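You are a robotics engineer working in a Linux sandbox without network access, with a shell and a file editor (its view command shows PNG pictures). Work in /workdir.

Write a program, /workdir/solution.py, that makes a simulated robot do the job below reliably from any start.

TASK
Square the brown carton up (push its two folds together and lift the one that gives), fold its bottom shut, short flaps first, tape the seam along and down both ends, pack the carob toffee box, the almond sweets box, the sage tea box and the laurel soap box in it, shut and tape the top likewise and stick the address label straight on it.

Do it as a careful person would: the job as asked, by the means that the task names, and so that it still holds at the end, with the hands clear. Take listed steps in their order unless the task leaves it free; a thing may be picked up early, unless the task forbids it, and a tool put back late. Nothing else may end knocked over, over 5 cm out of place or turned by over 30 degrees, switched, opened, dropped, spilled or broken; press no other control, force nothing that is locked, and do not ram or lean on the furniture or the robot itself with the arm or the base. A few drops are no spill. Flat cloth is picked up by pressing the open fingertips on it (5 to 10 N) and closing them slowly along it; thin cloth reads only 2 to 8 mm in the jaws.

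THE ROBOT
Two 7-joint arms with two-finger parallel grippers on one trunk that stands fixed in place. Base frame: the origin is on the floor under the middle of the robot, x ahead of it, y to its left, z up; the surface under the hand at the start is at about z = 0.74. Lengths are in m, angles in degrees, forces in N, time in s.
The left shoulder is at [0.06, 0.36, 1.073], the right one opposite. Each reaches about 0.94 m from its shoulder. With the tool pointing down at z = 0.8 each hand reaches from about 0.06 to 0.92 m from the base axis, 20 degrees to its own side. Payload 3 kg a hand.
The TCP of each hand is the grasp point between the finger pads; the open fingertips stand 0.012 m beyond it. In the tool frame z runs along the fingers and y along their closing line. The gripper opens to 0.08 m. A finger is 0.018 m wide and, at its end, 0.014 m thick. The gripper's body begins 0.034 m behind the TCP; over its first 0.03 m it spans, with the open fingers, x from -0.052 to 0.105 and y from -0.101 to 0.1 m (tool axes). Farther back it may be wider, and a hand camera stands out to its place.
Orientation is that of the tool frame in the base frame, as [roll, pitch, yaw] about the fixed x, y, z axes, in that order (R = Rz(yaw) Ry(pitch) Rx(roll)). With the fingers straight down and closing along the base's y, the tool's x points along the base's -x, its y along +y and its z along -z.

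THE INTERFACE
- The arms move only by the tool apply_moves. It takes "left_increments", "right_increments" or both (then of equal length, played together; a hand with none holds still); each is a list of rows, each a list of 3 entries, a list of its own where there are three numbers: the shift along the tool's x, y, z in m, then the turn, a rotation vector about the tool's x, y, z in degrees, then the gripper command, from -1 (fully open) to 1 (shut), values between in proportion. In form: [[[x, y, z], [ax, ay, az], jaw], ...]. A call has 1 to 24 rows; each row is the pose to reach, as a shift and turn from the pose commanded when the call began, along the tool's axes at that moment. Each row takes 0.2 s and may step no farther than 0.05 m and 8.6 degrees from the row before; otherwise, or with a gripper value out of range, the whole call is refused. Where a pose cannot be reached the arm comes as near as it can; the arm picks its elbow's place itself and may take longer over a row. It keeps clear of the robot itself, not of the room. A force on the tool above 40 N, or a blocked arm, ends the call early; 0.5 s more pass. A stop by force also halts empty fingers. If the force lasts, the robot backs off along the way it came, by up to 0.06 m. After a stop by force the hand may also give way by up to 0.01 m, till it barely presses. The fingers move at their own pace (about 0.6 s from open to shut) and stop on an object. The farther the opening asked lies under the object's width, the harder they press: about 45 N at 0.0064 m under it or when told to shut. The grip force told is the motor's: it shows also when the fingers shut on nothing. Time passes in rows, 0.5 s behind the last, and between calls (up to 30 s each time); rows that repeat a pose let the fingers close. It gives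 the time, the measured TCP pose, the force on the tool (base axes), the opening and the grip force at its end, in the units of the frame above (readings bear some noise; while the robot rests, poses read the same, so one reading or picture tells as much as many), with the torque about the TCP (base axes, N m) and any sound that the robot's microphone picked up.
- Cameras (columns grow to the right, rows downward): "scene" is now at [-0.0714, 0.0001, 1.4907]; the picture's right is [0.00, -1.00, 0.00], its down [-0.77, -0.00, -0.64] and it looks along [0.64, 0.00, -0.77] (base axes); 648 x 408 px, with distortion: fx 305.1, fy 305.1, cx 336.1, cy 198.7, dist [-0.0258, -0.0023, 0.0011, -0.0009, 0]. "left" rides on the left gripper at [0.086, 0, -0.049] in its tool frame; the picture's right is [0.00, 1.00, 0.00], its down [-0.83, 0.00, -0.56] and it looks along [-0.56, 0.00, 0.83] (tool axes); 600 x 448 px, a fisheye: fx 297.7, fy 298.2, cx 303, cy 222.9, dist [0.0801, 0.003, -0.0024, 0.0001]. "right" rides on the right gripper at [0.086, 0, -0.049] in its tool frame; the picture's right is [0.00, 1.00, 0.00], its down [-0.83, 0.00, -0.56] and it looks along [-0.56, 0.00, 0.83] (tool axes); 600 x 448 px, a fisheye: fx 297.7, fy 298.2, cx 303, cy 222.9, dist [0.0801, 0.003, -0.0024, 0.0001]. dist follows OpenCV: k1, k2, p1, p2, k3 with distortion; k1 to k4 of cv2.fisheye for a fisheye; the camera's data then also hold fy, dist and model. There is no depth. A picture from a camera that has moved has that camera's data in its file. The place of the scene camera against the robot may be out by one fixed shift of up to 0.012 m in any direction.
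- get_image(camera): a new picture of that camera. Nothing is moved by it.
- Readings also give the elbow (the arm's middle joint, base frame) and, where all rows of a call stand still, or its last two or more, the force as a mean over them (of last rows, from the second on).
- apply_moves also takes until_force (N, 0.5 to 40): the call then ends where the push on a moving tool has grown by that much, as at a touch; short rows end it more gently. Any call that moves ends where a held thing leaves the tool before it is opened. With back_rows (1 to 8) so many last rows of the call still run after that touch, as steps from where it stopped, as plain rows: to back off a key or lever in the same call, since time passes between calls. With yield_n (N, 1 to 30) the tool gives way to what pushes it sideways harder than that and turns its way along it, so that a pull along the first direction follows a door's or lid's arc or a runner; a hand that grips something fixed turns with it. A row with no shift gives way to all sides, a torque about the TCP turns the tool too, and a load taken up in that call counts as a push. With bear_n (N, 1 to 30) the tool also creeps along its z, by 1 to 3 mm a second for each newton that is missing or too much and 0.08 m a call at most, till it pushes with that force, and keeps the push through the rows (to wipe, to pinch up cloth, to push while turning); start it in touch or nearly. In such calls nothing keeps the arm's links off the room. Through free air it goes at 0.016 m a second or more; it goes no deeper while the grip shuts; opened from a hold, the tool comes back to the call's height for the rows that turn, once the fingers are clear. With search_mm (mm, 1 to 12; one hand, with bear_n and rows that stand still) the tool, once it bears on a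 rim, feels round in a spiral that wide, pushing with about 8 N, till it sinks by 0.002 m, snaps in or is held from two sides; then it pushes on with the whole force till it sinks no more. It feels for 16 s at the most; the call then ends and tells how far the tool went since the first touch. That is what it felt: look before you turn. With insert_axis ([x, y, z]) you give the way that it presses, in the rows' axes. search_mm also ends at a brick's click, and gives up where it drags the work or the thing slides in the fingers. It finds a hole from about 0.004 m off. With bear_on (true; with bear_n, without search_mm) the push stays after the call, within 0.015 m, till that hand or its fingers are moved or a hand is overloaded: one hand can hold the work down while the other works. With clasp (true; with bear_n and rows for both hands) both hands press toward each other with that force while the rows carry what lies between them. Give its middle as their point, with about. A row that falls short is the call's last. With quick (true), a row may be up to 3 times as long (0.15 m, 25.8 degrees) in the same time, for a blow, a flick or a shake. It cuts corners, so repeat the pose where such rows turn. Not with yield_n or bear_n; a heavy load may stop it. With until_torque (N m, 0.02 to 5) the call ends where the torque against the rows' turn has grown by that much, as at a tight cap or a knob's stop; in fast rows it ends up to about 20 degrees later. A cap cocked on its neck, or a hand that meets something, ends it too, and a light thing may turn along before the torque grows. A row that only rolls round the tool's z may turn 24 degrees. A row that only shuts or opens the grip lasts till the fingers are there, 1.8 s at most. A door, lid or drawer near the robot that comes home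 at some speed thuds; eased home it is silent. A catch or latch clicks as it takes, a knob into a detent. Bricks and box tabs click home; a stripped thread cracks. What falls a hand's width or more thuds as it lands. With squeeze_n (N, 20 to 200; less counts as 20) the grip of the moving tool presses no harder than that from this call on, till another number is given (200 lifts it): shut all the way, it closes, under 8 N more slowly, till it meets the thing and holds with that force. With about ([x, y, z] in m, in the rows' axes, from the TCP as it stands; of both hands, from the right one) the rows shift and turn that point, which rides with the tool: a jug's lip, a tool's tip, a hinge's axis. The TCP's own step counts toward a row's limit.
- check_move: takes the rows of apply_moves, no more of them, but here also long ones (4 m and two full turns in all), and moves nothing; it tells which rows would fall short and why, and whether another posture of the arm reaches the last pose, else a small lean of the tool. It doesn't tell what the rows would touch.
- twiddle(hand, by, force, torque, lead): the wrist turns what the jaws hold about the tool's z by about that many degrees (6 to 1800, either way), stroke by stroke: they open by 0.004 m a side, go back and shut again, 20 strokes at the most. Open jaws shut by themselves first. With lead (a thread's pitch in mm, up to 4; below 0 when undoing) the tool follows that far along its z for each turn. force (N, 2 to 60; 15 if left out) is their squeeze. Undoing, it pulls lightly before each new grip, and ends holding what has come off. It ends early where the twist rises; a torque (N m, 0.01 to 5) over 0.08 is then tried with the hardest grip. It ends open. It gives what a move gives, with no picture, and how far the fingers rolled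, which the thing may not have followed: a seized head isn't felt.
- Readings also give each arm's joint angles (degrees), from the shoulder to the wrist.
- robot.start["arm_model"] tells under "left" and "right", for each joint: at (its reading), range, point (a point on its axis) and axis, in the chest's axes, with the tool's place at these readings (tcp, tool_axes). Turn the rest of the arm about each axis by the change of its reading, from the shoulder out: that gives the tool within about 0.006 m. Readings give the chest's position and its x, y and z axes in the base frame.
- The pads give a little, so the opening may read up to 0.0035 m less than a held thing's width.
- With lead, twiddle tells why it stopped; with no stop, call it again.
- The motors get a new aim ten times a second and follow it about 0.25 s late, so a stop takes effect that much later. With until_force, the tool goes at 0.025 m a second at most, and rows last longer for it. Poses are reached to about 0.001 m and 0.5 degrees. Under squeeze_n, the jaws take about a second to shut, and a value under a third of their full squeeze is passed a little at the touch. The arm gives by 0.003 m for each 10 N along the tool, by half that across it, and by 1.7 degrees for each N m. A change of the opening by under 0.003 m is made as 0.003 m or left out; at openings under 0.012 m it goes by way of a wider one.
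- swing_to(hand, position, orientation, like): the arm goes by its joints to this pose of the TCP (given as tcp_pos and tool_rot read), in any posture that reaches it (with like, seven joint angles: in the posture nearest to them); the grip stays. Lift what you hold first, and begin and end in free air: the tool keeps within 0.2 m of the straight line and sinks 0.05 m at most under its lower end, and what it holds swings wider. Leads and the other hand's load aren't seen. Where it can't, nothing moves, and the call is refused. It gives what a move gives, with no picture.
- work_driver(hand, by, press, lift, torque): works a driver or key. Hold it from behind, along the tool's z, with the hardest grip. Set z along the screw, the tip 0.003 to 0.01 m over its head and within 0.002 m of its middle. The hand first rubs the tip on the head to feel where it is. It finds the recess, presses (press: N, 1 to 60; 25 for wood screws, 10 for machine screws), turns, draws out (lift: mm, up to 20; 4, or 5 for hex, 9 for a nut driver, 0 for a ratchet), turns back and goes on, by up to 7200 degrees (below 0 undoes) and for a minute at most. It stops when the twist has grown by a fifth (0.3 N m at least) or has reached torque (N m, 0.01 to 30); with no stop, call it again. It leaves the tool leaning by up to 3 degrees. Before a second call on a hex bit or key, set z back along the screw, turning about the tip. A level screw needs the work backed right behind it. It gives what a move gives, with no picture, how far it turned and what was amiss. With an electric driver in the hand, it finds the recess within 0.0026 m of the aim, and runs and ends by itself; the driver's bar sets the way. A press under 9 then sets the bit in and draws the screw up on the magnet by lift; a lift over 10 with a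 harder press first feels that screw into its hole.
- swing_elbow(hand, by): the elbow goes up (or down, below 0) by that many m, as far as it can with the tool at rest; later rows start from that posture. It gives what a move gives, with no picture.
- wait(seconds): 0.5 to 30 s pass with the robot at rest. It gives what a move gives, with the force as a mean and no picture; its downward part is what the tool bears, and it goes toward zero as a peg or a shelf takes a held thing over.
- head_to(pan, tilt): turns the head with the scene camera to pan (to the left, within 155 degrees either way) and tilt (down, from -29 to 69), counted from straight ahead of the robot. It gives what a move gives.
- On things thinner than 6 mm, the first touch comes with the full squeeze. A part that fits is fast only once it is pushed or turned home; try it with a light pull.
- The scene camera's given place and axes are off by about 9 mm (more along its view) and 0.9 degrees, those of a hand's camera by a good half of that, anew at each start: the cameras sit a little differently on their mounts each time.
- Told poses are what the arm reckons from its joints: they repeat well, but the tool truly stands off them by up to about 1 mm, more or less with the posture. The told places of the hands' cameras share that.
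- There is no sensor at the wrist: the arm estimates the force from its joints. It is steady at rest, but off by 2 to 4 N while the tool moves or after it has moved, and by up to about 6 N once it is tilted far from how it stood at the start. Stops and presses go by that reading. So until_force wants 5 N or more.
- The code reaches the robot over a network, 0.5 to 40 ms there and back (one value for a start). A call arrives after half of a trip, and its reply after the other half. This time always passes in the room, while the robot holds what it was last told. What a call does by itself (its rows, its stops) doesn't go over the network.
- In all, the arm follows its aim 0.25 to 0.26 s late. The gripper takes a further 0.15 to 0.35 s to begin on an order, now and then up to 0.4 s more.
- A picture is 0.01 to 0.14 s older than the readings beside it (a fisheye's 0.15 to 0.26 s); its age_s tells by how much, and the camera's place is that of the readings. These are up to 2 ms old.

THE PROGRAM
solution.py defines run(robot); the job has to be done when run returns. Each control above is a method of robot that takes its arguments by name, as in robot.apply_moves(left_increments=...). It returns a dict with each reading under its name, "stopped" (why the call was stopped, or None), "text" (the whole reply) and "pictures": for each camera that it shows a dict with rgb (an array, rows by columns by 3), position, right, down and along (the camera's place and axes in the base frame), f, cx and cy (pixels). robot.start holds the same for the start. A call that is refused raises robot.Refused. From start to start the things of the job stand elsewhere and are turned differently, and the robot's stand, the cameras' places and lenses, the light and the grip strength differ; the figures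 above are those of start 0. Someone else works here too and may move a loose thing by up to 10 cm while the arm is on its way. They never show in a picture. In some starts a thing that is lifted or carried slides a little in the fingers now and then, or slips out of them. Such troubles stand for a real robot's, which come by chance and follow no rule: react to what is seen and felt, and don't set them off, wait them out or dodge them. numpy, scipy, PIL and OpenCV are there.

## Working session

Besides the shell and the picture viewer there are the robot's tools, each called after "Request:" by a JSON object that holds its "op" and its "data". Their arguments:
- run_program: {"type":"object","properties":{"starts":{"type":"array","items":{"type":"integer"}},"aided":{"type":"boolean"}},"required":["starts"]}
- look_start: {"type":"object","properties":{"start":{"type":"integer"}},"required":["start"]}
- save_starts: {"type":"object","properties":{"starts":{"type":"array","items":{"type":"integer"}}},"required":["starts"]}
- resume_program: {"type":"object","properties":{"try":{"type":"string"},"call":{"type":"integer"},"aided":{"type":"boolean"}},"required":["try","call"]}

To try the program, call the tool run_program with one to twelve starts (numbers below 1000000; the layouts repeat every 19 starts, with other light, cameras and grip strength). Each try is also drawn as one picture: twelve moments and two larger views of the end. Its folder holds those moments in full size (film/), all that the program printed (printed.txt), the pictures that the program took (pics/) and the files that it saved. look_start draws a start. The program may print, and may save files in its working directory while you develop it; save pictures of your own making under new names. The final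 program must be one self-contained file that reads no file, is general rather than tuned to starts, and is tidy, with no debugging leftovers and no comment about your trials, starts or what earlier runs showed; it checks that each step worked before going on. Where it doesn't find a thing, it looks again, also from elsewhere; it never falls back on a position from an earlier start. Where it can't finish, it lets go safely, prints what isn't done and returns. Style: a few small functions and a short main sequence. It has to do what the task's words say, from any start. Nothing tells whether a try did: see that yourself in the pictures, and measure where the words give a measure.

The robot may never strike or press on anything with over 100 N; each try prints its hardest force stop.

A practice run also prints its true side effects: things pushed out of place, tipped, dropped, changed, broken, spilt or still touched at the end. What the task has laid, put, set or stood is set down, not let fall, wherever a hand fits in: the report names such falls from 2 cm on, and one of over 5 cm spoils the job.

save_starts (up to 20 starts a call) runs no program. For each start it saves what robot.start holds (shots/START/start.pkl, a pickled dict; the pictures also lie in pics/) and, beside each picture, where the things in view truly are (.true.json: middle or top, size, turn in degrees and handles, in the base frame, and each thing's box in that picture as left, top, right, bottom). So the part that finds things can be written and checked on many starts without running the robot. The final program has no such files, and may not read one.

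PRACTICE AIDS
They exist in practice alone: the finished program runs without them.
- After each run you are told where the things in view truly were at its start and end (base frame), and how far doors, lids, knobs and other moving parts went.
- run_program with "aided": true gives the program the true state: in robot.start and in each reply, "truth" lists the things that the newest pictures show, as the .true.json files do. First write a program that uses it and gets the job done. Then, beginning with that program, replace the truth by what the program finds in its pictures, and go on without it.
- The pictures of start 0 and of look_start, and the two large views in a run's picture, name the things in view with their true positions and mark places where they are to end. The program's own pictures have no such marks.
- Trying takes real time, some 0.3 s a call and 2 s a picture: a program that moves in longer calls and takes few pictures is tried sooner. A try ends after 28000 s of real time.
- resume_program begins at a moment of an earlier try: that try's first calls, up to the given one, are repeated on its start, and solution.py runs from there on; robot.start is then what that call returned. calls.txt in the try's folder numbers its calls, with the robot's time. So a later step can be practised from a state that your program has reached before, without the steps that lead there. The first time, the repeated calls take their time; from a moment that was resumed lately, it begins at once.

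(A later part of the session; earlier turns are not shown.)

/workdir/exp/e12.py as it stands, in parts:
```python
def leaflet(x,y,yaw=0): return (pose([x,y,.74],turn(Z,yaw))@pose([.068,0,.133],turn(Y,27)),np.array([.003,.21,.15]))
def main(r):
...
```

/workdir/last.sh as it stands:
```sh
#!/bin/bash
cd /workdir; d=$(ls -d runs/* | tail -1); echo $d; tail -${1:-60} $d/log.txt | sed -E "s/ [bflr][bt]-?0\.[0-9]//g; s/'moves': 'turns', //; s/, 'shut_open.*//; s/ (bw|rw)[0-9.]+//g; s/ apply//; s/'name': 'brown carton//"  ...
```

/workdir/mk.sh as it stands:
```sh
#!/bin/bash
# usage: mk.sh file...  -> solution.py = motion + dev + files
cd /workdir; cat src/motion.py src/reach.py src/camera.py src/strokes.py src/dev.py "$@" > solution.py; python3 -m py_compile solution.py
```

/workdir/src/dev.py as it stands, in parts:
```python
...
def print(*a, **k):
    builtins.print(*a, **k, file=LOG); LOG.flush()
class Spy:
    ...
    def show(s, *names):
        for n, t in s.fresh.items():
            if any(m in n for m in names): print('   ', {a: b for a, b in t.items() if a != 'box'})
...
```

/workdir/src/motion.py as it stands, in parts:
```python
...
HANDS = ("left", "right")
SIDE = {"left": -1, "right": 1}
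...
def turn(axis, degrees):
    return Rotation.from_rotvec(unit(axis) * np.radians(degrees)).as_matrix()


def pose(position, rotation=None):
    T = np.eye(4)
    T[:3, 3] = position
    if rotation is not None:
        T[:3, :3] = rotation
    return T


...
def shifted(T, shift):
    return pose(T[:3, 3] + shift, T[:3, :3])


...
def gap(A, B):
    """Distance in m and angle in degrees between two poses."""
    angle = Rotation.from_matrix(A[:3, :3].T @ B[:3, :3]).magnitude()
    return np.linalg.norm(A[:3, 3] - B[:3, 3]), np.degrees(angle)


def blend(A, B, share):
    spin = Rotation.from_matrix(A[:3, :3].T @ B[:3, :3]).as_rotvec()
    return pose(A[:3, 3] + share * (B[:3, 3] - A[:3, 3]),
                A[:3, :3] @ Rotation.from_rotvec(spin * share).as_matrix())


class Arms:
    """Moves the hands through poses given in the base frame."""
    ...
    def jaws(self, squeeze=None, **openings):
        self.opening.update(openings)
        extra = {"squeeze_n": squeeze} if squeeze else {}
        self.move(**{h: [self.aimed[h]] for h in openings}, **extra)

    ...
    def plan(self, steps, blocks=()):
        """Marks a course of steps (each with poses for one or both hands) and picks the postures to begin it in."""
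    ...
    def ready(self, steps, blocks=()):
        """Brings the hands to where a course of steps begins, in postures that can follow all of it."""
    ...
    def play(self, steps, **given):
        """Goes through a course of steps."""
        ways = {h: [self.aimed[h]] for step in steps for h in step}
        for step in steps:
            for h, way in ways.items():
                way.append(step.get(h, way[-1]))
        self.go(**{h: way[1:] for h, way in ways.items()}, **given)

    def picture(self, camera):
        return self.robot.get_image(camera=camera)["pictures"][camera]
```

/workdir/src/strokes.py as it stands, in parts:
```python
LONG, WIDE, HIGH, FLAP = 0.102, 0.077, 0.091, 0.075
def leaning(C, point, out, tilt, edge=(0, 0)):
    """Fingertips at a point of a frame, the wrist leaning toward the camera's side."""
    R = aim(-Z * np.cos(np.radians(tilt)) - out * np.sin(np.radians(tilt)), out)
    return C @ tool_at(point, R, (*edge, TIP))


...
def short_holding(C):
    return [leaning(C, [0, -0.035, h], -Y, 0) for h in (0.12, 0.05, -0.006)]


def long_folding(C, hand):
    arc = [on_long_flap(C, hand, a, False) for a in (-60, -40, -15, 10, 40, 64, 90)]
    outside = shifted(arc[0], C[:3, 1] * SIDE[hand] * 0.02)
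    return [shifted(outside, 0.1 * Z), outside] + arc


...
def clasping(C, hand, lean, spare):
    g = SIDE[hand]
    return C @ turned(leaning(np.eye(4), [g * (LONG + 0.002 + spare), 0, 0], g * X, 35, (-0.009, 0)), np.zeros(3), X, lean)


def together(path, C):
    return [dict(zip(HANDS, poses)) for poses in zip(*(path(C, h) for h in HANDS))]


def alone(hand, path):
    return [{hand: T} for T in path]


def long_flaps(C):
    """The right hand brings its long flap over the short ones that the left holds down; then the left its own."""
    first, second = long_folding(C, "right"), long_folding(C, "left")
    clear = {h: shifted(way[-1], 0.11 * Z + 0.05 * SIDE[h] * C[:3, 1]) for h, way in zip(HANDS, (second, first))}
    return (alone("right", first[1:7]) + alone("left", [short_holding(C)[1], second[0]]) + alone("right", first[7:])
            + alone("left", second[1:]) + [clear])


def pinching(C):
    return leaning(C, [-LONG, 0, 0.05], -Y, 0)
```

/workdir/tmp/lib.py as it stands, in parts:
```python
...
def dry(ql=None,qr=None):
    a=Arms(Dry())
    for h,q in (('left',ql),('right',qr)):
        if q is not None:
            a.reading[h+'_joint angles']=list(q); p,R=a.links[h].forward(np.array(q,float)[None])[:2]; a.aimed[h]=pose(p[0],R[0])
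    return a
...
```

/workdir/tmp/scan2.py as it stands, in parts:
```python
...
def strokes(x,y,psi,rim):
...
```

```bash
cd /workdir && cat exp/open.py exp/e7.py exp/clasp.py exp/e9.py exp/flap.py exp/gun.py exp/e4.py exp/e1.py exp/e5.py exp/e6.py; cat tmp/lib.py tmp/scan3.py tmp/mont.py
```

```text
def groove(A,u,th,w=.04,tilt=15,push=0,press=0):
    t=np.radians(th); k=np.radians(tilt)
    off=.002+.002*np.sin(t) if th<90 else .004/np.tan(t/2)
    reach=w/np.cos(k) if th<90-tilt else w*np.sin(t+k)/np.sin(t)
    inner=A+u*(.2+.15*np.cos(t)+off-reach-push)+Z*(.008+.15*np.sin(t)-press)
    R=aim(-Z*np.cos(k)-u*np.sin(k),np.cross(u,Z))
    side=-np.sign(R[:,1]@u)
    return tool_at(inner,R,(0,side*w/2,TIP))
def stop(A,u,tilt,back=0):
    k=np.radians(tilt); R=aim(-Z*np.cos(k)+u*np.sin(k),-u)
    return tool_at(A-u*(.002+back)+Z*(.002+.018*np.sin(k)),R,(-.009,0,TIP))
def groove(A,u,th,w=.04,tilt=15,push=0,press=0):
    t=np.radians(th); k=np.radians(tilt)
    off=.002+.002*np.sin(t) if th<90 else .004/np.tan(t/2)
    reach=w/np.cos(k) if th<90-tilt else w*np.sin(t+k)/np.sin(t)
    inner=A+u*(.2+.15*np.cos(t)+off-reach-push)+Z*(.008+.15*np.sin(t)-press)
    R=aim(-Z*np.cos(k)-u*np.sin(k),np.cross(u,Z))
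    side=-np.sign(R[:,1]@u)
    return tool_at(inner,R,(0,side*w/2,TIP))
def stop(A,u,tilt,back=0):
    k=np.radians(tilt); R=aim(-Z*np.cos(k)+u*np.sin(k),-u)
    return tool_at(A-u*(.002+back)+Z*(.002+.018*np.sin(k)),R,(-.009,0,TIP))
def main(r):
    a=Arms(r); r.verbose=1
    c=np.array([.405,-.125,TABLE]); u=-Y; A=c-u*.1
    a.opening.update(left=.04,right=.04)
    L=stop(A,u,0,.015); R=groove(A,u,2,push=-.015,press=-.002)
    a.move(left=shifted(L,Z*.1),right=shifted(R,Z*.1))
    a.move(left=L,right=R,step=.01)
    a.move(left=stop(A,u,0),right=groove(A,u,2,press=-.002),step=.005)
    for th,push,press,tl,back in ((2,.008,-.002,0,0),(2,.016,-.002,0,0),(5,.022,-.002,0,0),(8,.022,-.001,0,0),(12,.018,0,0,0),(17,.013,0,0,0),(25,.009,0,0,0),(35,.006,0,8,0),(50,.005,0,20,0),(65,.004,0,23,0),(78,.004,.002,23,0),(85,.004,.005,23,.004),(92,.003,.006,23,.016),(98,.002,.006,23,.04)):
        s=a.move(left=stop(A,u,tl,back),right=groove(A,u,th,push=push,press=press),step=.006); print(th)
        if s: return
    a.move(left=shifted(a.aimed['left'],-u*.1+Z*.15))
    for th in (110,122,134,144,153,140,125,110,100,90):
        s=a.move(right=groove(A,u,th,press=.005),step=.008); print(th)
        if s: return
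    a.move(right=shifted(a.aimed['right'],Z*.03+u*.01),step=.005); r.show('wall','carton')
    a.move(right=shifted(a.aimed['right'],Z*.1+u*.1))
    a.picture('scene')
def clasp_poses(centre,s,lean,gapw,tilt=35):
    """s: unit from right hand to left hand; lean: deg about s (positive = wrists away from robot)"""
    out={}; k=np.radians(tilt)
    for h,g in (('left',1),('right',-1)):
        R=aim(-Z*np.cos(k)-g*s*np.sin(k),g*s)
        out[h]=turned(tool_at(centre+g*s*(.104+gapw),R,(-.009,0,TIP)),centre,s,lean)
    return out
def main(r):
    a=Arms(r); r.verbose=2
    a.opening.update(left=.05,right=.05)
    c=np.array([.41,-.141,.819]); g=np.array([.45,-.16,.8645])
    P=lambda p,l,w:clasp_poses(p,Y,l,w)
    way=[P(c+Z*.2,0,.08),P(c+Z*.02,-20,.04),P(c,-20,.02),P(c,-20,-.003),P(c+Z*.08,-20,-.003),P(g+Z*.035,25,-.003),P(g+Z*.025,70,-.003),P(g,70,-.003),P(g,70,.03),P(g+Z*.2,30,.08)]
    for h in HANDS: a.ready(h,[w[h] for w in way])
    for w,st in zip(way[1:],(.04,.01,.004,.015,.015,.015,.004,.005,.04)):
        if a.move(**w,step=st,swivel=6): return
        if st==.004: r.show('wall')
    a.picture('scene'); r.show('bottom flap','top flap')
def pusher(hinge,inward,u,h,tilt=10,w=.08,cam=-X):
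    """inner finger's leading lower edge at u inward / h above the hinge; closing line along inward"""
    k=np.radians(tilt); R=aim(-Z*np.cos(k)+inward*np.sin(k),cam)
    side=np.sign(R[:,1]@inward)
    return tool_at(hinge+inward*u+Z*h,R,(0,side*(w/2+.014),TIP))
def sider(hinge,inward,out,u,h,tilt=15,w=.012):
    """hand leaning toward 'out' (along the hinge), closing line along inward"""
    k=np.radians(tilt); R=aim(-Z*np.cos(k)-out*np.sin(k),out)
    side=np.sign(R[:,1]@inward)
    return tool_at(hinge+inward*u+Z*h,R,(.009,side*(w/2+.014),TIP))
ROLLER=np.array([.142,-.049,0]); BETA=np.radians(6)
GRIP=pose([-.036,-.017,.004],aim([np.sin(BETA),0,-np.cos(BETA)],-X))
def gun_hand(p,s,alpha):
    al=np.radians(alpha); xg=-Z*np.cos(al)-s*np.sin(al); yg=-s*np.cos(al)+Z*np.sin(al)
    R=np.column_stack([xg,yg,np.cross(xg,yg)])
    return pose(p-R@ROLLER,R)@GRIP
ROLLER=np.array([.142,-.049,0]); BETA=np.radians(6)
GRIP=pose([-.036,-.017,.004],aim([np.sin(BETA),0,-np.cos(BETA)],-X))
def gun_hand(p,s,alpha):
    al=np.radians(alpha); xg=-Z*np.cos(al)-s*np.sin(al); yg=-s*np.cos(al)+Z*np.sin(al)
    R=np.column_stack([xg,yg,np.cross(xg,yg)])
    return pose(p-R@ROLLER,R)@GRIP
def main(r):
    a=Arms(r); r.verbose=2
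    a.opening['right']=.04
    a.move(right=pose([.45,-.52,1.0],aim(-Z,-X)),left=pose([.40,-.05,.97],aim(-Z,Y))); a.picture('right')
    g=r.truth['red tape gun']; T=pose(g['centre'],turn(Z,g['yaw']))@GRIP
    assert not a.move(right=shifted(T,Z*.07))
    assert not a.move(right=T,step=.005);r.show('gun')
    a.jaws(right=0); assert a.width('right')>.018
    a.move(right=shifted(T,Z*.1),step=.02,left=pose([.43,-.20,.84],aim([0,-.85,-.53],Y+Z))); a.rest(1); r.show('gun')
    s=-X; p=np.array([.50,-.34,.753+.0115])
    a.move(right=[shifted(T,Z*.25),gun_hand(p+Z*.08,s,20)]); a.rest(1); r.show('gun')
    a.move(right=gun_hand(p+Z*.01,s,20))
    a.picture('left')
    a.move(right=gun_hand(p-Z*.01,s,20),until_force=5,step=.002); r.show('gun')
    a.picture('left')
    T=a.aimed['right']
    for k in range(1,5):
        a.move(right=shifted(T,s*.015*k),step=.005)
    a.picture('left'); a.picture('scene'); r.show('gun','tape','carton')
def main(r):
    a=Arms(r)
    DOWN=aim(-Z,-X)
    # clear boxes
    for n,to in (('sage tea box',[.52,.33]),('almond sweets box',[.42,.37]),('laurel soap box',[.62,.33])):
        t=r.truth[n]; c=np.array(t['centre']); d=turn(Z,t['yaw'])@X
        if d[0]>0.2: d=-d
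        if abs(d[0])<.4 and d[1]<0: d=-d
        R=aim(-Z,d)
        a.move(left=[pose(c+Z*.12,R),pose(c+Z*.008,R)])
        a.jaws(left=0,squeeze=20)
        g=np.array([*to,c[2]+.009])
        a.move(left=[pose(c+Z*.12,R),pose(g+Z*.11,DOWN),pose(g,DOWN)])
        a.jaws(left=.08)
        a.move(left=pose(g+Z*.12,DOWN))
    c=np.array(r.truth['brown carton']['centre']); c[2]=TABLE
    A=c+Y*.1; B=c-Y*.1; C=c-Y*.25
    RL=aim(-Z,Y); RR=aim(-Z,-Y)
    a.opening.update(left=.04,right=.04)
    a.move(left=tool_at(A+Y*.025+Z*.1,RL),right=tool_at(C-Y*.025+Z*.1,RR))
    a.picture('left');a.picture('right');a.picture('scene')
    a.move(left=tool_at(A+Y*.025+Z*.01,RL),right=tool_at(C-Y*.025+Z*.01,RR))
    for h in HANDS:
        a.move(**{h:shifted(a.aimed[h],-Z*.02)},until_force=6,step=.003)
        print(a.reading['text'])
    a.move(left=tool_at(A+Y*.025+Z*.002,RL),right=tool_at(C-Y*.025+Z*.002,RR))
    a.move(left=tool_at(A+Y*.01+Z*.002,RL),right=tool_at(C-Y*.01+Z*.002,RR),step=.005)
    a.picture('scene')
    for k in range(1,7):
        a.move(left=tool_at(A+Y*.01+Z*.002,RL),right=tool_at(C-Y*(.01-.002*k)+Z*.002,RR),step=.005)
    a.picture('scene');a.picture('left');a.picture('right')
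    r.show('wall','carton')
def main(r):
    a=Arms(r); r.verbose=0
    a.move(right=pose([.45,-.52,1.0],aim(-Z,-X))); a.picture('right')
    for x,z,beta,cam in ((-.075,0,0,-X),(-.04,.003,25,X),(-.075,-.010,0,-X)):
        g=r.truth['red tape gun']; G=pose(g['centre'],turn(Z,g['yaw']))
        b=np.radians(beta)
        T=G@pose([x,-.017,z],aim([np.sin(b),0,-np.cos(b)],cam))
        a.opening['right']=.05
        if cam[0]>0: a.move(right=[shifted(a.aimed['right'],Z*.05),shifted(turned(T,T[:3,3],Z,100),Z*.15)])
        elif z<0: a.move(right=[shifted(a.aimed['right'],Z*.05),shifted(turned(T,T[:3,3],Z,100),Z*.15)])
        a.move(right=[shifted(T,Z*.1),shifted(T,Z*.02)]); a.move(right=T,step=.005)
        a.picture('right')
        a.jaws(right=0); print('grip',x,z,beta,a.grip('right'),a.joints('right'),a.force('right'))
        for h in (.01,.02,.03,.045,.06,.06,.06):
            a.move(right=shifted(T,Z*h),step=.01); g=r.truth['red tape gun']
            print(h,a.width('right'),a.grip('right'),a.force('right')[2],a.reading['right_torque'],g['tilt'],g['foot_top_z'],g['handles'])
        a.picture('right')
        a.move(right=T,step=.01); a.jaws(right=.05); a.move(right=shifted(T,Z*.1))
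def main(r):
    a=Arms(r); r.verbose=1; s=-X
    p=np.array([.44,-.34,.7625])
    a.move(right=gun_hand(p+Z*.03,s,20),step=.005); a.picture('left')
    a.move(right=gun_hand(p+Z*.03+s*.03,s,20),step=.01); a.picture('left'); a.picture('scene')
    p=np.array([.46,-.30,.7625])
    a.move(right=gun_hand(p+Z*.015,s,-42),left=shifted(a.aimed['left'],Y*.04-X*.02))
    a.picture('left')
    a.move(right=gun_hand(p-Z*.003,s,-42),step=.002); a.rest(1); a.picture('left')
    a.move(right=gun_hand(p-Z*.003+s*.005,s,-20),swivel=3)
    for k in range(1,4): a.move(right=gun_hand(p-Z*.003+s*.03*k,s,-20),step=.005)
    a.picture('left')
import json,glob,pickle,sys,os
exec(open('/workdir/src/motion.py').read()); exec(open('/workdir/src/reach.py').read()); exec(open('/workdir/src/camera.py').read())
np.set_printoptions(precision=4,suppress=True,linewidth=180)
def shot(png):
    d=json.load(open(png[:-4]+'.json')); d['rgb']=cv2.imread(png)[:,:,::-1].copy(); return d
def view(png,corr=None): return View(shot(png),corr)
def ortho(v,o,ex,ey,xr,yr,res=.0005,grid=.02):
    xs=np.arange(xr[0],xr[1],res); ys=np.arange(yr[1],yr[0],-res)
    P=np.asarray(o)+xs[None,:,None]*np.asarray(ex)+ys[:,None,None]*np.asarray(ey)
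    im=v.sample(v.rgb,P)[:,:,::-1].copy()
    if grid:
        ov=im.copy()
        for g in np.arange(np.ceil(xr[0]/grid),xr[1]/grid):
            c=int(round((g*grid-xr[0])/res)); cv2.line(ov,(c,0),(c,im.shape[0]),(255,255,0),1); cv2.putText(im,'%d'%round(g*grid*1000),(c+2,10),0,.35,(0,255,255),1);cv2.putText(ov,'%d'%round(g*grid*1000),(c+2,10),0,.35,(0,255,255),1)
        for g in np.arange(np.ceil(yr[0]/grid),yr[1]/grid):
            c=int(round((yr[1]-g*grid)/res)); cv2.line(ov,(0,c),(im.shape[1],c),(255,255,0),1); cv2.putText(im,'%d'%round(g*grid*1000),(2,c-2),0,.35,(0,255,255),1);cv2.putText(ov,'%d'%round(g*grid*1000),(2,c-2),0,.35,(0,255,255),1)
        im=cv2.addWeighted(im,.75,ov,.25,0)
    return im
def lastrun(): return sorted(glob.glob('/workdir/runs/*'))[-1]
def runpics(d=None,pat=''): return [f for f in sorted(glob.glob((d or lastrun())+'/pics/*'+pat+'.png')) if '/000_' not in f]
exec(open('/workdir/src/strokes.py').read())

S0=pickle.load(open('/workdir/shots/2/start.pkl','rb'))
class Dry:
    def __init__(s): s.start=S0
    def wait(s,**k): return dict(S0)
def dry(ql=None,qr=None):
    a=Arms(Dry())
    for h,q in (('left',ql),('right',qr)):
        if q is not None:
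            a.reading[h+'_joint angles']=list(q); p,R=a.links[h].forward(np.array(q,float)[None])[:2]; a.aimed[h]=pose(p[0],R[0])
    return a
def leaflet(x,y,yaw=0): return (pose([x,y,.74],turn(Z,yaw))@pose([.068,0,.133],turn(Y,27)),np.array([.003,.21,.15]))
exec(open('/workdir/tmp/lib.py').read())
a=dry([20,-10,0,125,0,50,20],[0,-10,0,125,0,50,-30])
def taping(C):
    P=lambda a,h,al:rolling(C,a,h,al)
    return alone('left',seam_holding(C)[::-1][:1])+alone('right',[P(-.14,.08,0),P(-.116,-.04,0),P(-.116,.012,0),P(-.07,.012,10)])+alone('left',seam_holding(C)[1:2]+pinning(C))+alone('right',[P(0,.012,10),P(.1,.012,10),P(.116,.012,55),P(.116,-.045,55),P(.125,-.045,35),P(.15,.06,35)])
def f(st):
    m=a.plan(st)[0]; return '/'.join('%3.1f'%v if v>0 else '  .' for v in a.why)+('*' if m>.4 else ' ')
if __name__=='__main__':
  for psi in eval(sys.argv[1]):
    for x in (.38,.44,.50):
      for y in (-.22,-.12,-.02):
        C=pose([x,y,.907],turn(Z,psi+90)); C2=pose([x,y,.833],turn(Z,psi+90))
        print(psi,'%.2f %+.2f'%(x,y),'splay',f(together(splaying,C)),'short',f(together(short_folding,C)),'long',f(shutting(C)[8:]),'tape',f(taping(C)),f(taping(C2)),flush=True)
import sys,cv2,numpy as np
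def mont(files,out,cols=3,scale=1.0,crop=None):
    ims=[cv2.imread(f) for f in files]
    if crop: ims=[i[crop[1]:crop[3],crop[0]:crop[2]] for i in ims]
    ims=[cv2.resize(i,None,fx=scale,fy=scale,interpolation=cv2.INTER_AREA if scale<1 else cv2.INTER_CUBIC) for i in ims]
    H=max(i.shape[0] for i in ims);W=max(i.shape[1] for i in ims)
    o=np.zeros((H*((len(ims)+cols-1)//cols),W*min(cols,len(ims)),3),np.uint8)
    for k,(i,f) in enumerate(zip(ims,files)):
        i=i.copy();cv2.putText(i,f.split('/')[-1][:-4],(4,14),0,.45,(0,0,255),1)
        o[k//cols*H:k//cols*H+i.shape[0],k%cols*W:k%cols*W+i.shape[1]]=i
    cv2.imwrite(out,o)
if __name__=='__main__':
    mont(sys.argv[3:],'/workdir/tmp/a.jpg',int(sys.argv[1]),float(sys.argv[2]))
```

View /workdir/start0/pics/000_scene.png

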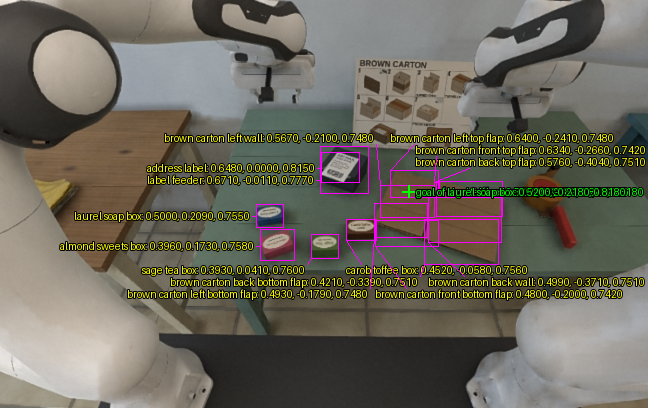

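```bash
cd /workdir && W=220 ./last.sh 30; ls runs/028_start4 runs/028_start4/film runs/023_start4/*
```

```text
runs/028_start4
#5 162s L[0.448 -0.058 0.969] F[-0.5 -0.4 2.1] w3 lw89.2
#6 165s L[0.496 -0.052 0.969] F[-1.6 1.6 1.0] w3 lw79.5
#7 166s L[0.496 -0.052 0.969] F[-1.4 1.7 1.2] w30 lw79.4
#8 168s L[0.496 -0.052 1.049] F[-1.0 0.4 -0.7] w30 lw79.4
    { left wall', 'centre': [0.496, -0.052, 0.861], 'axis': [0.0, 0.0, 1.0], 'pivot': [0.553, -0.102, 0.861], 'now': 79.4
    { back wall', 'centre': [0.505, -0.19, 0.861], 'axis': [0.0, 0.0, 1.0], 'pivot': [0.454, -0.276, 0.861], 'now': 100.6
    { right wall', 'centre': [0.396, -0.229, 0.861], 'axis': [0.0, 0.0, 1.0], 'pivot': [0.339, -0.18, 0.861], 'now': 79.4
#9 169s L[0.381 0.044 1.049] F[-1.1 1.2 0.6] w12 lw79.4
ready [0.98 1.   1.18] {'left': array([ 73., -12., -16., 139.,  -9.,  44.,  23.]), 'right': array([107., -53., -78., 125., -43.,  78., -90.])}
#10 172s swing L[0.334 -0.049 1.042] F[-0.3 2.8 1.2] w12 lw79.4
#11 175s swing R[0.526 -0.211 1.042] F[-0.5 -1.8 1.1] w12 lw79.4
#12 176s L[0.334 -0.050 1.044] F[-0.5 2.4 1.4] w12 R[0.526 -0.211 1.042] F[0.6 -1.7 0.6] w12 lw79.4
#13 177s L[0.389 -0.096 1.045] F[-1.8 0.2 0.8] w12 R[0.471 -0.165 1.044] F[-0.1 -2.4 1.2] w12 lw79.4
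every row is in reach
#15 179s L[0.391 -0.097 0.996] F[-1.1 -0.6 1.3] w12 R[0.472 -0.165 0.978] F[-1.4 -2.8 2.7] w12 fb4.0 ft2.0 lw79.6 stopped in row 7 (left hand): the force on the tool passed its limit at 40 N (the readings are from after 
Traceback (most recent call last):
  File "solution.py", line 489, in run
    main(spy)
    ~~~~^^^^^
  File "solution.py", line 521, in main
    a.play(sp[1:]); a.play(sh[:1],step=.04); a.play(sh[1:4]); a.play(sh[4:6]); a.play(sh[6:7]); a.play(sh[7:])
    ~~~~~~^^^^^^^^
  File "solution.py", line 190, in play
    self.go(**{h: way[1:] for h, way in ways.items()}, **given)
    ~~~~~~~^^^^^^^^^^^^^^^^^^^^^^^^^^^^^^^^^^^^^^^^^^^^^^^^^^^^
  File "solution.py", line 182, in go
    raise Failed(f"a move was stopped ({stopped})")
<run_path>.Failed: a move was stopped (stopped in row 7 (left hand): the force on the tool passed its limit at 40 N (the readings are from after the stop); the commanded pose is now the measured one)

END 15
runs/023_start4/calls.txt
runs/023_start4/film.png
runs/023_start4/log.pkl
runs/023_start4/log.txt
runs/023_start4/printed.txt
runs/023_start4/solution.py

runs/023_start4/film:
00_67s.png
01_74s.png
02_83s.png
03_103s.png
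04_109s.png
05_116s.png
06_126s.png
07_136s.png
08_144s.png
09_152s.png
10_152s.png
11_152s.png

runs/023_start4/pics:
079_scene.json
079_scene.png
095_scene.json
095_scene.png

runs/028_start4:
calls.txt
film
film.png
log.pkl
log.txt
pics
printed.txt
solution.py

runs/028_start4/film:
00_152s.png
01_152s.png
02_152s.png
03_152s.png
04_152s.png
05_162s.png
06_162s.png
07_171s.png
08_171s.png
09_171s.png
10_179s.png
11_179s.png
```

```bash
cd /workdir && for n in 023 024 027; do echo == $n; tail -40 runs/${n}*/log.txt | grep -E '^#' | sed -E "s/ q\[[^]]*\]//g; s/ (bw|rw)[0-9.]+//g; s/ [bflr]t-?[0-9.]+//g" | cut -c1-170 | tail -22; done
```

```text
== 023
#1 127s wait L[0.406 0.128 0.907] F[-0.6 1.4 -0.3] w40 R[0.407 -0.343 0.992] F[-1.1 -1.7 -0.5] w40 bb0.0 lb-0.0 lw81.5 rb0.0
#2 133s swing L[0.410 0.057 1.023] F[1.2 0.8 0.5] w40 bb0.0 lb-0.0 lw81.5 rb0.0
#3 136s swing R[0.410 -0.339 1.024] F[-1.8 -2.1 1.0] w40 bb0.0 lb-0.0 lw81.5 rb0.0
#4 138s apply L[0.407 0.017 0.844] F[1.4 1.3 2.1] w50 R[0.409 -0.298 0.844] F[-2.8 -1.5 -0.9] w50 bb0.0 fb0.4 lb-0.0 lw81.5 rb0.0
#5 139s apply L[0.407 -0.003 0.823] F[-0.3 1.6 1.1] w50 R[0.409 -0.279 0.823] F[-1.3 -2.1 0.7] w50 bb0.0 fb0.4 lb-0.0 lw81.5 rb0.0
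#6 140s apply L[0.407 -0.022 0.824] F[1.1 12.7 0.1] w50 R[0.408 -0.259 0.824] F[-3.2 -11.2 -0.8] w50 bb0.0 fb0.4 lb-0.0 lw89.7 rb0.0
#7 142s apply L[0.408 -0.022 0.904] F[1.2 9.7 -1.7] w50 R[0.409 -0.259 0.904] F[-1.7 -12.7 -1.3] w50 bb0.0 fb0.4 lb-0.0 lw89.8 rb0.0
#8 144s apply L[0.453 -0.041 0.904] F[-0.2 10.2 0.6] w50 R[0.453 -0.278 0.904] F[-2.4 -11.4 1.1] w50 bb0.0 fb0.4 lb-0.0 lw89.9 rb0.0
#9 146s apply L[0.455 -0.042 0.891] F[0.3 7.1 -0.4] w50 R[0.456 -0.278 0.891] F[-1.9 -9.4 1.7] w50 bb0.0 fb0.4 lb-0.0 lw89.5 rb0.0
#10 148s apply L[0.455 -0.042 0.866] F[0.3 7.9 1.2] w50 R[0.455 -0.279 0.866] F[-2.8 -11.1 1.8] w50 bb0.0 fb0.4 lb-0.0 lw89.5 rb0.0
#11 150s apply L[0.451 -0.017 0.869] F[-1.0 -11.6 3.4] w50 R[0.455 -0.308 0.866] F[-3.7 -0.6 0.9] w50 bb0.0 fb0.4 lb-0.0 lw89.3 rb0.0
#12 152s apply L[0.453 0.039 1.069] F[-0.3 -0.8 0.5] w50 R[0.453 -0.358 1.068] F[-1.0 -3.3 0.9] w50 bb0.0 fb0.4 lb-0.0 lw89.3 rb0.0
#13 pic scene bb0.0 fb0.4 lb-0.0 lw89.3 rb0.0
== 024
#1 153s wait L[0.452 0.038 1.069] F[-0.5 -0.2 -0.5] w50 R[0.453 -0.358 1.068] F[-1.7 -3.9 1.7] w50 bb0.0 fb0.4 lb-0.0 lw88.9 rb0.0
#2 156s apply L[0.463 0.027 1.045] F[-0.9 1.1 2.6] w80 bb0.0 fb0.4 lb-0.0 lw88.9 rb0.0
#3 158s apply R[0.462 -0.347 1.046] F[-0.6 -1.4 1.2] w80 bb0.0 fb0.4 lb-0.0 lw88.9 rb0.0
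#4 161s apply L[0.462 0.017 0.960] F[-0.8 -0.4 1.6] w80 R[0.462 -0.337 0.961] F[-0.6 -2.7 1.1] w80 bb0.0 fb0.4 lb-0.0 lw88.9 rb0.0
#5 162s apply L[0.463 -0.011 0.960] F[0.3 6.2 1.3] w79 R[0.462 -0.308 0.961] F[0.0 -4.6 0.5] w79 bb0.0 fb0.4 lb11.0 lw88.9 rb11.1
#6 163s apply L[0.463 -0.031 0.953] F[1.0 7.3 1.9] w79 R[0.462 -0.289 0.954] F[-0.9 -6.5 0.5] w79 bb0.0 fb0.4 lb33.0 lw88.9 rb31.8
#7 164s apply L[0.463 -0.039 0.929] F[1.4 -0.6 8.6] w80 R[0.463 -0.281 0.929] F[-0.6 -0.6 8.6] w80 bb0.0 fb0.4 lb58.2 lw89.0 rb58.3
#8 165s apply L[0.462 -0.039 0.914] F[0.0 -2.1 9.5] w80 R[0.462 -0.281 0.912] F[0.2 0.5 9.6] w80 bb0.0 fb0.4 lb79.7 lw88.9 rb82.1
#9 167s apply L[0.462 -0.037 0.965] F[-0.2 -0.6 -0.3] w80 R[0.462 -0.282 0.965] F[-1.0 -0.4 0.7] w80 bb0.0 fb0.4 lb38.6 lw88.9 rb39.8
#10 169s apply L[0.463 -0.039 0.913] F[-0.6 -4.2 11.0] w80 R[0.463 -0.282 0.912] F[-0.7 2.5 10.9] w80 bb0.0 fb0.4 lb80.3 lw88.9 rb84.2
#11 170s apply L[0.463 -0.036 0.905] F[-0.2 -7.7 11.6] w80 R[0.462 -0.286 0.904] F[0.3 7.0 8.9] w80 bb0.0 fb0.4 lb100.8 lw88.9 rb106.1
#12 171s apply L[0.463 -0.032 0.897] F[-0.1 -7.3 8.7] w80 R[0.463 -0.289 0.897] F[0.4 4.0 7.3] w80 bb0.0 fb0.4 lb128.9 lw88.9 rb130.3
#13 172s apply L[0.463 -0.028 0.893] F[0.3 -5.1 10.2] w80 R[0.462 -0.292 0.892] F[1.2 2.6 7.8] w80 bb0.0 fb0.4 lb148.2 lw88.9 rb146.8
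#14 pic scene bb0.0 fb0.4 lb148.2 lw88.9 rb146.9
#15 173s apply L[0.462 -0.027 0.909] F[-1.0 -2.0 2.6] w80 R[0.462 -0.293 0.910] F[-0.5 -1.4 2.2] w80 bb0.0 fb0.4 lb93.2 lw88.9 rb90.4
#16 174s apply L[0.463 -0.026 0.966] F[0.3 -0.7 0.5] w80 R[0.462 -0.293 0.966] F[-0.4 -0.9 2.2] w80 bb0.0 fb0.4 lb76.4 lw88.9 rb75.7
#17 178s wait L[0.462 -0.026 0.966] F[0.0 -0.8 0.7] w80 R[0.461 -0.293 0.966] F[-0.5 -0.7 2.5] w80 bb0.0 fb0.4 lb76.4 lw88.9 rb75.7
#18 pic scene bb0.0 fb0.4 lb76.4 lw88.9 rb75.7
#19 pic left bb0.0 fb0.4 lb76.4 lw88.9 rb75.7
== 027
#1 153s wait L[0.452 0.038 1.069] F[-0.6 -0.3 -0.4] w50 R[0.453 -0.358 1.068] F[-1.7 -3.9 1.8] w50 bb0.0 fb0.4 lb-0.0 lw88.9 rb0.0
#2 154s apply L[0.452 0.088 1.119] F[1.4 -0.1 -0.1] w80 R[0.453 -0.408 1.119] F[-2.2 -0.6 2.5] w80 bb0.0 fb0.4 lb-0.0 lw88.9 rb0.0
#3 158s apply R[0.453 -0.337 1.040] F[-0.7 -1.3 1.2] w80 bb0.0 fb0.4 lb-0.0 lw88.9 rb0.0
#4 161s apply L[0.447 0.017 1.040] F[-0.8 1.3 0.9] w80 bb0.0 fb0.4 lb-0.0 lw88.9 rb0.0
#5 163s apply L[0.396 -0.161 1.044] F[-1.1 -0.4 1.9] w80 R[0.504 -0.158 1.045] F[0.2 -2.6 1.8] w80 bb0.0 fb0.4 lb-0.0 lw88.9 rb0.0
#6 164s apply L[0.396 -0.161 0.973] F[0.9 1.4 2.3] w80 R[0.503 -0.159 0.975] F[0.1 -1.5 3.2] w80 bb0.0 fb0.4 lb-0.0 lw88.9 rb0.0
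#7 165s apply L[0.381 -0.161 0.977] F[1.3 0.5 1.8] w80 R[0.520 -0.159 0.978] F[-2.8 -2.8 1.7] w80 bb-4.6 fb-4.4 lb-0.0 lw88.4 rb0.0
#8 166s apply L[0.360 -0.162 0.973] F[7.1 1.4 3.4] w80 R[0.542 -0.158 0.972] F[-5.5 -0.4 5.8] w80 bb-23.2 fb-21.9 lb-0.0 lw88.6 rb0.0
#9 167s apply L[0.339 -0.162 0.961] F[4.1 -0.5 5.7] w80 R[0.562 -0.158 0.960] F[-3.9 0.1 6.4] w80 bb-48.0 fb-47.3 lb-0.0 lw88.6 rb0.0
#10 168s apply L[0.327 -0.162 0.938] F[2.3 0.6 5.5] w80 R[0.573 -0.158 0.938] F[-4.2 -0.8 6.1] w80 bb-73.2 fb-72.9 lb-0.0 lw88.6 rb0.0
#11 169s apply L[0.325 -0.162 0.915] F[0.7 -1.8 7.0] w80 R[0.576 -0.158 0.915] F[-2.0 -1.1 7.5] w80 bb-97.7 fb-98.0 lb-0.0 lw88.7 rb0.0
#12 171s apply L[0.325 -0.162 1.042] F[-0.8 0.6 0.1] w80 R[0.575 -0.158 1.042] F[-0.6 0.1 0.9] w80 bb-48.2 fb-48.3 lb-0.0 lw88.7 rb0.0
#13 pic scene bb-48.2 fb-48.3 lb-0.0 lw88.7 rb0.0
#14 173s apply L[0.448 0.018 1.039] F[-2.3 -1.3 1.5] w80 R[0.453 -0.337 1.040] F[-1.4 -1.6 0.0] w80 bb-48.2 fb-48.3 lb-0.0 lw88.7 rb0.0
#15 176s apply L[0.448 -0.031 0.953] F[-1.1 7.1 2.5] w79 R[0.452 -0.288 0.953] F[1.0 -5.4 0.5] w79 bb-48.2 fb-48.2 lb33.1 lw89.2 rb32.8
#16 177s apply L[0.448 -0.035 0.901] F[-0.3 -7.3 8.1] w80 R[0.452 -0.286 0.900] F[0.3 3.5 8.4] w80 bb-48.2 fb-48.2 lb114.2 lw89.3 rb116.4
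#17 179s apply L[0.448 -0.032 1.009] F[-1.6 -0.2 -0.7] w80 R[0.452 -0.288 1.010] F[-1.0 -1.2 0.3] w80 bb-48.2 fb-48.2 lb56.9 lw89.4 rb58.2
#18 181s apply R[0.607 -0.158 1.044] F[-1.3 -1.7 0.6] w80 bb-48.2 fb-48.2 lb56.9 lw89.4 rb58.2
#19 182s apply L[0.435 -0.085 1.021] F[1.2 1.6 0.4] w80 bb-48.2 fb-48.2 lb56.9 lw89.4 rb58.2 left hand out of reach, approached as far as the arm can: row 2 (row 2: the a
```

```bash
cd /workdir && ls runs/002_start2/pics; python3 - <<'E'
import cv2
im=cv2.imread('/workdir/runs/027_start4/film.png'); print(im.shape)
E
```

```text
000_left.json
000_left.png
000_right.json
000_right.png
000_scene.json
000_scene.png
002_right.json
002_right.png
004_right.json
004_right.png
006_right.json
006_right.png
009_right.json
009_right.png
011_right.json
011_right.png
013_right.json
013_right.png
016_right.json
016_right.png
018_right.json
018_right.png
020_left.json
020_left.png
023_left.json
023_left.png
025_left.json
025_left.png
(1000, 1280, 3)
```

```bash
cd /workdir
python3 - <<'E'
s=open('/workdir/exp/e12.py').read()
head=s[:s.index('def main')]
open('/workdir/exp/e13.py','w').write(head+'''def main(r):
    a=Arms(r); r.verbose=1
    a.opening.update(left=.05,right=.05)
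    a.blocks+=[leaflet(.712,-.2)]
    C0=pose([.45,-.16,.907],turn(Z,271)); C=pose([.43,-.13,.907],turn(Z,230))
    P=lambda C,h,sp:{k:clasping(shifted(C,Z*(h-.03)),k,-10,sp) for k in HANDS}
    way=[P(C0,.15,.06),P(C0,0,.02),P(C0,0,-.003),P(C0,.01,-.003),P(C,.01,-.003),P(C,0,-.003),P(C,0,.02),P(C,.15,.06)]
    a.ready(way); a.play(way[1:2]); a.play(way[2:3],step=.005); a.play(way[3:5],swivel=5); a.play(way[5:7],step=.005); a.play(way[7:],step=.04)
    r.show('wall')
    a.opening.update(left=.012,right=.012)
    sp,sh,lo=together(splaying,C),together(short_folding,C),long_flaps(C); ho=alone('right',long_folding(C,'right')[:1])+alone('left',short_holding(C))
    a.ready(sp[-1:]+sp+sh+ho+lo)
    a.play(sp[:1],step=.04)
    a.play(sp[1:]); a.play(sh[:1],step=.04); a.play(sh[1:4]); a.play(sh[4:6]); a.play(sh[6:7]); a.play(sh[7:])
    a.opening.update(left=.08)
    a.play(ho[:2],step=.04); a.play(ho[2:]); a.picture('scene')
    a.play(lo[:4]); a.play(lo[4:6]); a.play(lo[6:8])
    a.opening.update(left=.012)
    a.play(lo[8:10]); a.play(lo[10:15]); a.play(lo[15:-1]); a.picture('scene'); r.show('wall')
    a.play(lo[-1:]); a.picture('scene'); r.show('wall')
''')
E
./mk.sh exp/e13.py
```

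```text
(no output)
```

Request:
{"op": "resume_program", "data": {"try": "023_start4", "call": 70, "aided": true}}

```text
start 4: the program ran to its end; ended at 169 s after 8 calls; force stops 0; side effects: none; picture: runs/029_start4/film.png
truly, at the start (base frame, m): brown carton middle [0.405, -0.125, 0.742], turned -90.0 degrees; carob toffee box middle [0.296, 0.278, 0.756], turned 166.0 degrees; brown carton inside top [0.365, -0.125, 0.818], turned -90.0 degrees; almond sweets box middle [0.301, 0.123, 0.758], turned -172.0 degrees; sage tea box middle [0.426, 0.055, 0.76], turned -107.0 degrees; laurel soap box middle [0.419, 0.171, 0.755], turned 22.0 degrees; address label middle [0.535, 0.13, 0.815], turned -90.0 degrees; brown carton back top flap middle [0.489, -0.275, 0.751], turned to 0.0 degrees (shut 90.0, open 0.0); brown carton front top flap middle [0.489, -0.125, 0.742], turned to 0.0 degrees (shut 90.0, open 0.0); brown carton back wall middle [0.405, -0.275, 0.751], turned to 178.0 degrees (shut 90.0, open 0.0); brown carton left top flap middle [0.485, -0.1, 0.748], turned to 0.0 degrees (shut 90.0, open 0.0); brown carton left wall middle [0.405, -0.1, 0.748], turned to 2.0 degrees (shut 90.0, open 0.0); leaflet middle [0.809, -0.2, 0.873], turned -90.0 degrees; brown carton back bottom flap middle [0.321, -0.275, 0.751], turned to 0.0 degrees (shut 90.0, open 0.0); label feeder middle [0.561, 0.13, 0.777], turned -90.0 degrees; brown carton front bottom flap middle [0.321, -0.125, 0.742], turned to 0.0 degrees (shut 90.0, open 0.0)
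truly, at the end (base frame, m): brown carton middle [0.37, -0.092, 0.861], turned -104.0 degrees; carob toffee box middle [0.296, 0.278, 0.756], turned 166.0 degrees; almond sweets box middle [0.42, 0.371, 0.758], turned -180.0 degrees; sage tea box middle [0.52, 0.331, 0.76], turned 0.0 degrees; laurel soap box middle [0.62, 0.33, 0.755], turned 0.0 degrees; address label middle [0.535, 0.131, 0.815], turned -90.0 degrees; brown carton right bottom flap middle [0.409, -0.232, 0.941], turned to 1.4 degrees (shut 90.0, open 0.0); brown carton left bottom flap middle [0.458, -0.037, 0.941], turned to 1.4 degrees (shut 90.0, open 0.0); brown carton right wall middle [0.409, -0.233, 0.861], turned to 69.3 degrees (shut 90.0, open 0.0); brown carton front bottom flap middle [0.37, -0.092, 0.945], turned to 0.4 degrees (shut 90.0, open 0.0); brown carton left wall middle [0.458, -0.036, 0.861], turned to 69.3 degrees (shut 90.0, open 0.0); brown carton back bottom flap middle [0.497, -0.177, 0.945], turned to 0.0 degrees (shut 90.0, open 0.0); brown carton back wall middle [0.497, -0.177, 0.861], turned to 110.7 degrees (shut 90.0, open 0.0); brown carton right top flap middle [0.409, -0.233, 0.782], turned to 0.0 degrees (shut 90.0, open 0.0); brown carton left top flap middle [0.458, -0.036, 0.782], turned to -0.0 degrees (shut 90.0, open 0.0); label feeder middle [0.561, 0.131, 0.777], turned -90.0 degrees
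truly, parts that move: brown carton back top flap turns from 90 (shut) to 0 (open) degrees: 0 at the start, 0 to 0.1 on the way, 0.1 at the end; brown carton front top flap turns from 90 (shut) to 0 (open) degrees: 0 at the start, 0 to 0.7 on the way, 0.7 at the end; brown carton back wall turns from 90 (shut) to 0 (open) degrees: 178 at the start, 89.9 to 178 on the way, 110.7 at the end; brown carton left top flap turns from 90 (shut) to 0 (open) degrees: 0 at the start, 0 to 0 on the way, -0 at the end; brown carton left wall turns from 90 (shut) to 0 (open) degrees: 2 at the start, 2 to 90.1 on the way, 69.3 at the end; brown carton back bottom flap turns from 90 (shut) to 0 (open) degrees: 0 at the start, 0 to 0 on the way, 0 at the end; brown carton front bottom flap turns from 90 (shut) to 0 (open) degrees: 0 at the start, 0 to 0.4 on the way, 0.4 at the end; brown carton left bottom flap turns from 90 (shut) to 0 (open) degrees: -0 at the start, -0 to 3.5 on the way, 1.4 at the end
in
    a.ready(way); a.play(way[1:2]); a.play(way[2:3],step=.005); a.play(way[3:5],swivel=5); a.play(way[5:7],step=.005); a.play(way[7:],step=.04)
                                                                                                                       ~~~~~~^^^^^^^^^^^^^^^^^^
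  File "solution.py", line 190, in play
    self.go(**{h: way[1:] for h, way in ways.items()}, **given)
    ~~~~~~~^^^^^^^^^^^^^^^^^^^^^^^^^^^^^^^^^^^^^^^^^^^^^^^^^^^^
  File "solution.py", line 182, in go
    raise Failed(f"a move was stopped ({stopped})")
<run_path>.Failed: a move was stopped (fell short)
```

```bash
cd /workdir && W=260 ./last.sh 30 | head -20
```

```text
runs/029_start4
#1 153s wait L[0.452 0.038 1.069] F[-0.5 -0.2 -0.5] w50 R[0.453 -0.358 1.068] F[-1.7 -3.9 1.7] w50 lw88.9
ready [  1.   -17.39   6.82] {'right': array([ 74., -75., -75., 142., -35.,  74., -57.])}
#2 156s swing R[0.454 -0.338 1.032] F[-2.9 -0.7 1.2] w50 lw88.9
#3 157s L[0.448 0.019 1.032] F[0.7 1.7 1.8] w50 R[0.454 -0.338 1.032] F[-2.6 -0.5 0.9] w50 lw88.9
#4 160s L[0.449 -0.021 0.882] F[-0.2 -0.3 1.8] w50 R[0.453 -0.299 0.881] F[-1.9 -2.5 0.1] w50 lw88.9
#5 161s L[0.450 -0.042 0.881] F[-0.7 6.8 -0.4] w50 R[0.453 -0.278 0.881] F[-1.5 -10.6 -0.1] w50 lb3.5 lw90.1 rb3.0
#6 165s L[0.505 -0.042 0.891] F[0.1 0.0 -0.5] w50 R[0.356 -0.220 0.892] F[-1.1 -4.3 -0.5] w50 lb1.4 lw69.3 rb1.4
#7 168s L[0.519 -0.024 0.882] F[-0.5 -0.9 -0.2] w50 R[0.341 -0.237 0.882] F[-2.1 -1.0 -0.6] w50 lb1.4 lw69.3 rb1.4
#8 169s L[0.546 0.006 1.031] F[-1.2 0.4 -0.3] w50 R[0.319 -0.264 1.013] F[-2.1 -3.1 -0.5] w50 lb1.4 lw69.3 rb1.4 right hand out of reach, approached as far as the arm can: row 4 (row 4: joint 5, 6 at its end (1 is at the shoulder); short by 0.
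Traceback (most recent call last):
  File "solution.py", line 489, in run
    main(spy)
    ~~~~^^^^^
  File "solution.py", line 511, in main
    a.ready(way); a.play(way[1:2]); a.play(way[2:3],step=.005); a.play(way[3:5],swivel=5); a.play(way[5:7],step=.005); a.play(way[7:],step=.04)
                                                                                                                       ~~~~~~^^^^^^^^^^^^^^^^^^
  File "solution.py", line 190, in play
    self.go(**{h: way[1:] for h, way in ways.items()}, **given)
    ~~~~~~~^^^^^^^^^^^^^^^^^^^^^^^^^^^^^^^^^^^^^^^^^^^^^^^^^^^^
```

View /workdir/runs/029_start4/film.png

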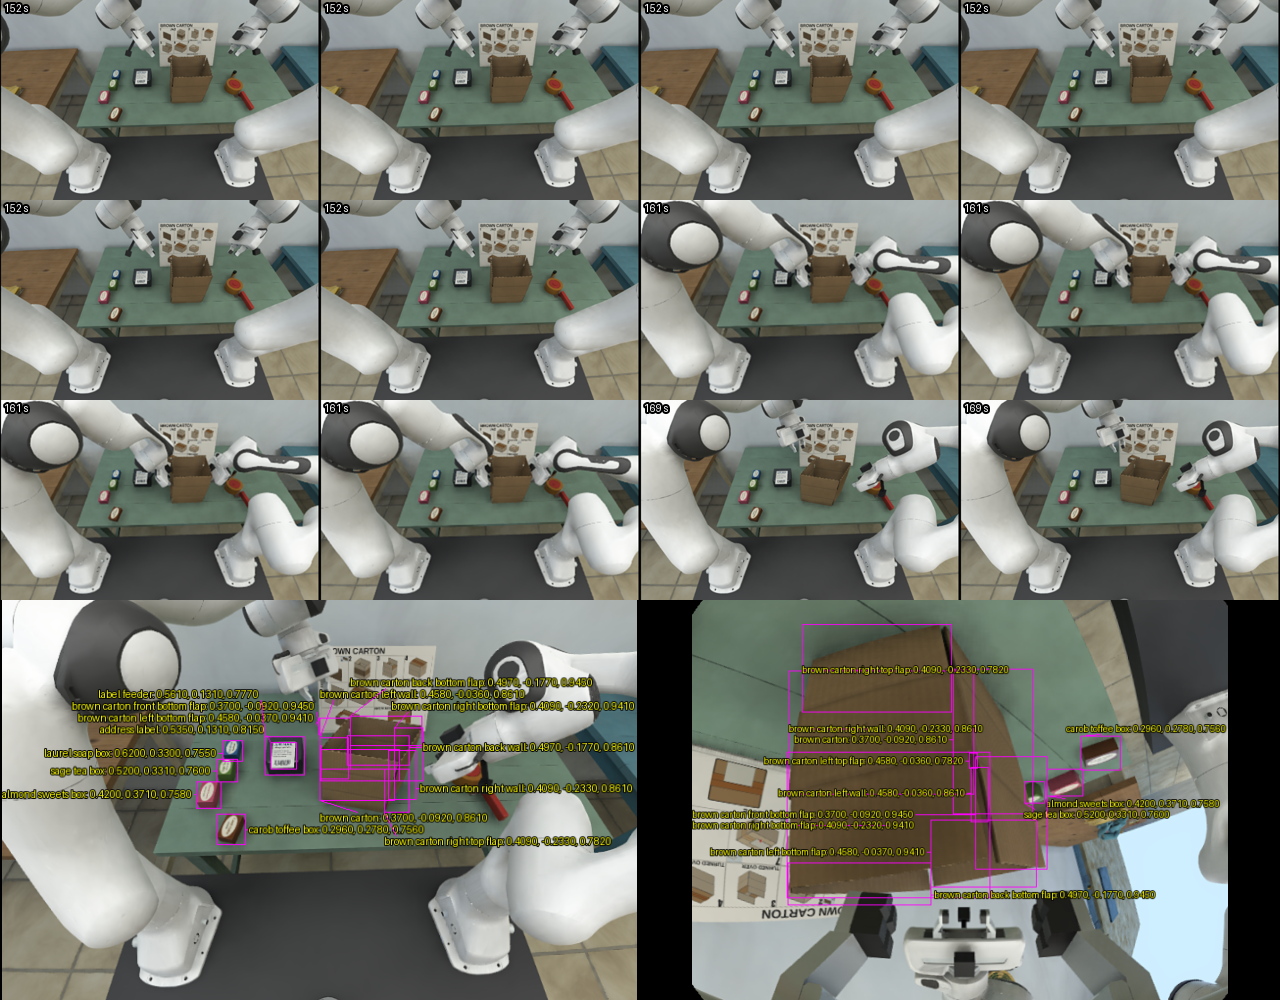

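```bash
cd /workdir && python3 - <<'E'
import re
s=open('/workdir/src/strokes.py').read()
s=s[:s.index('def pinching')]+'''def pinching(C, hand, height=0.053):
    g = SIDE[hand]
    return leaning(C, [g * LONG, g * 0.05, height], g * Y, 10)


def both(stroke, C, *given):
    return {h: stroke(C, h, *given) for h in HANDS}


def carrying(C, goal):
    count = int(np.ceil(max(1, gap(C, goal)[1] / 6)))
    return [both(pinching, blend(C, goal, k / count)) for k in range(count + 1)]
'''
open('/workdir/src/strokes.py','w').write(s)
s=open('/workdir/exp/e13.py').read()
a=s.index("    P=lambda"); b=s.index("    r.show('wall')")
s=s[:a]+'''    a.opening.update(left=.04,right=.04)
    way=[both(pinching,C0,.13)]+carrying(C0,C)+[both(pinching,C,.13)]
    a.ready(way); a.play(way[1:2]); a.jaws(20,left=0,right=0); a.play(way[2:-1],swivel=5); a.jaws(left=.03,right=.03); a.play(way[-1:],step=.04)
'''+s[b:]
open('/workdir/exp/e13.py','w').write(s)
E
cat > tmp/t.py <<'E'
exec(open('/workdir/tmp/lib.py').read())
a=dry([20,-10,0,125,0,50,20],[0,-10,0,125,0,50,-30])
for x0,y0 in((.45,-.16),(.42,-.05),(.5,-.25)):
  for x,y in ((.43,-.13),(.48,-.05)):
    C0=pose([x0,y0,.907],turn(Z,271)); C=pose([x,y,.907],turn(Z,230))
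    way=[both(pinching,C0,.13)]+carrying(C0,C)+[both(pinching,C,.13)]
    print(a.plan(way),np.round(a.why,2))
E
python3 tmp/t.py; ./mk.sh exp/e13.py
```

```text
(np.float64(0.9979141618925069), {'left': None, 'right': None}) [1.   1.   1.88]
(np.float64(0.9979141618925069), {'left': None, 'right': None}) [1.   1.   1.88]
(np.float64(0.997582463370855), {'left': None, 'right': None}) [1.   1.   2.26]
(np.float64(0.997582463370855), {'left': None, 'right': None}) [1.   1.   2.26]
(np.float64(0.9976016433252204), {'left': None, 'right': None}) [1.   1.   1.16]
(np.float64(0.9978401133829778), {'left': None, 'right': None}) [1.   1.   1.16]
```

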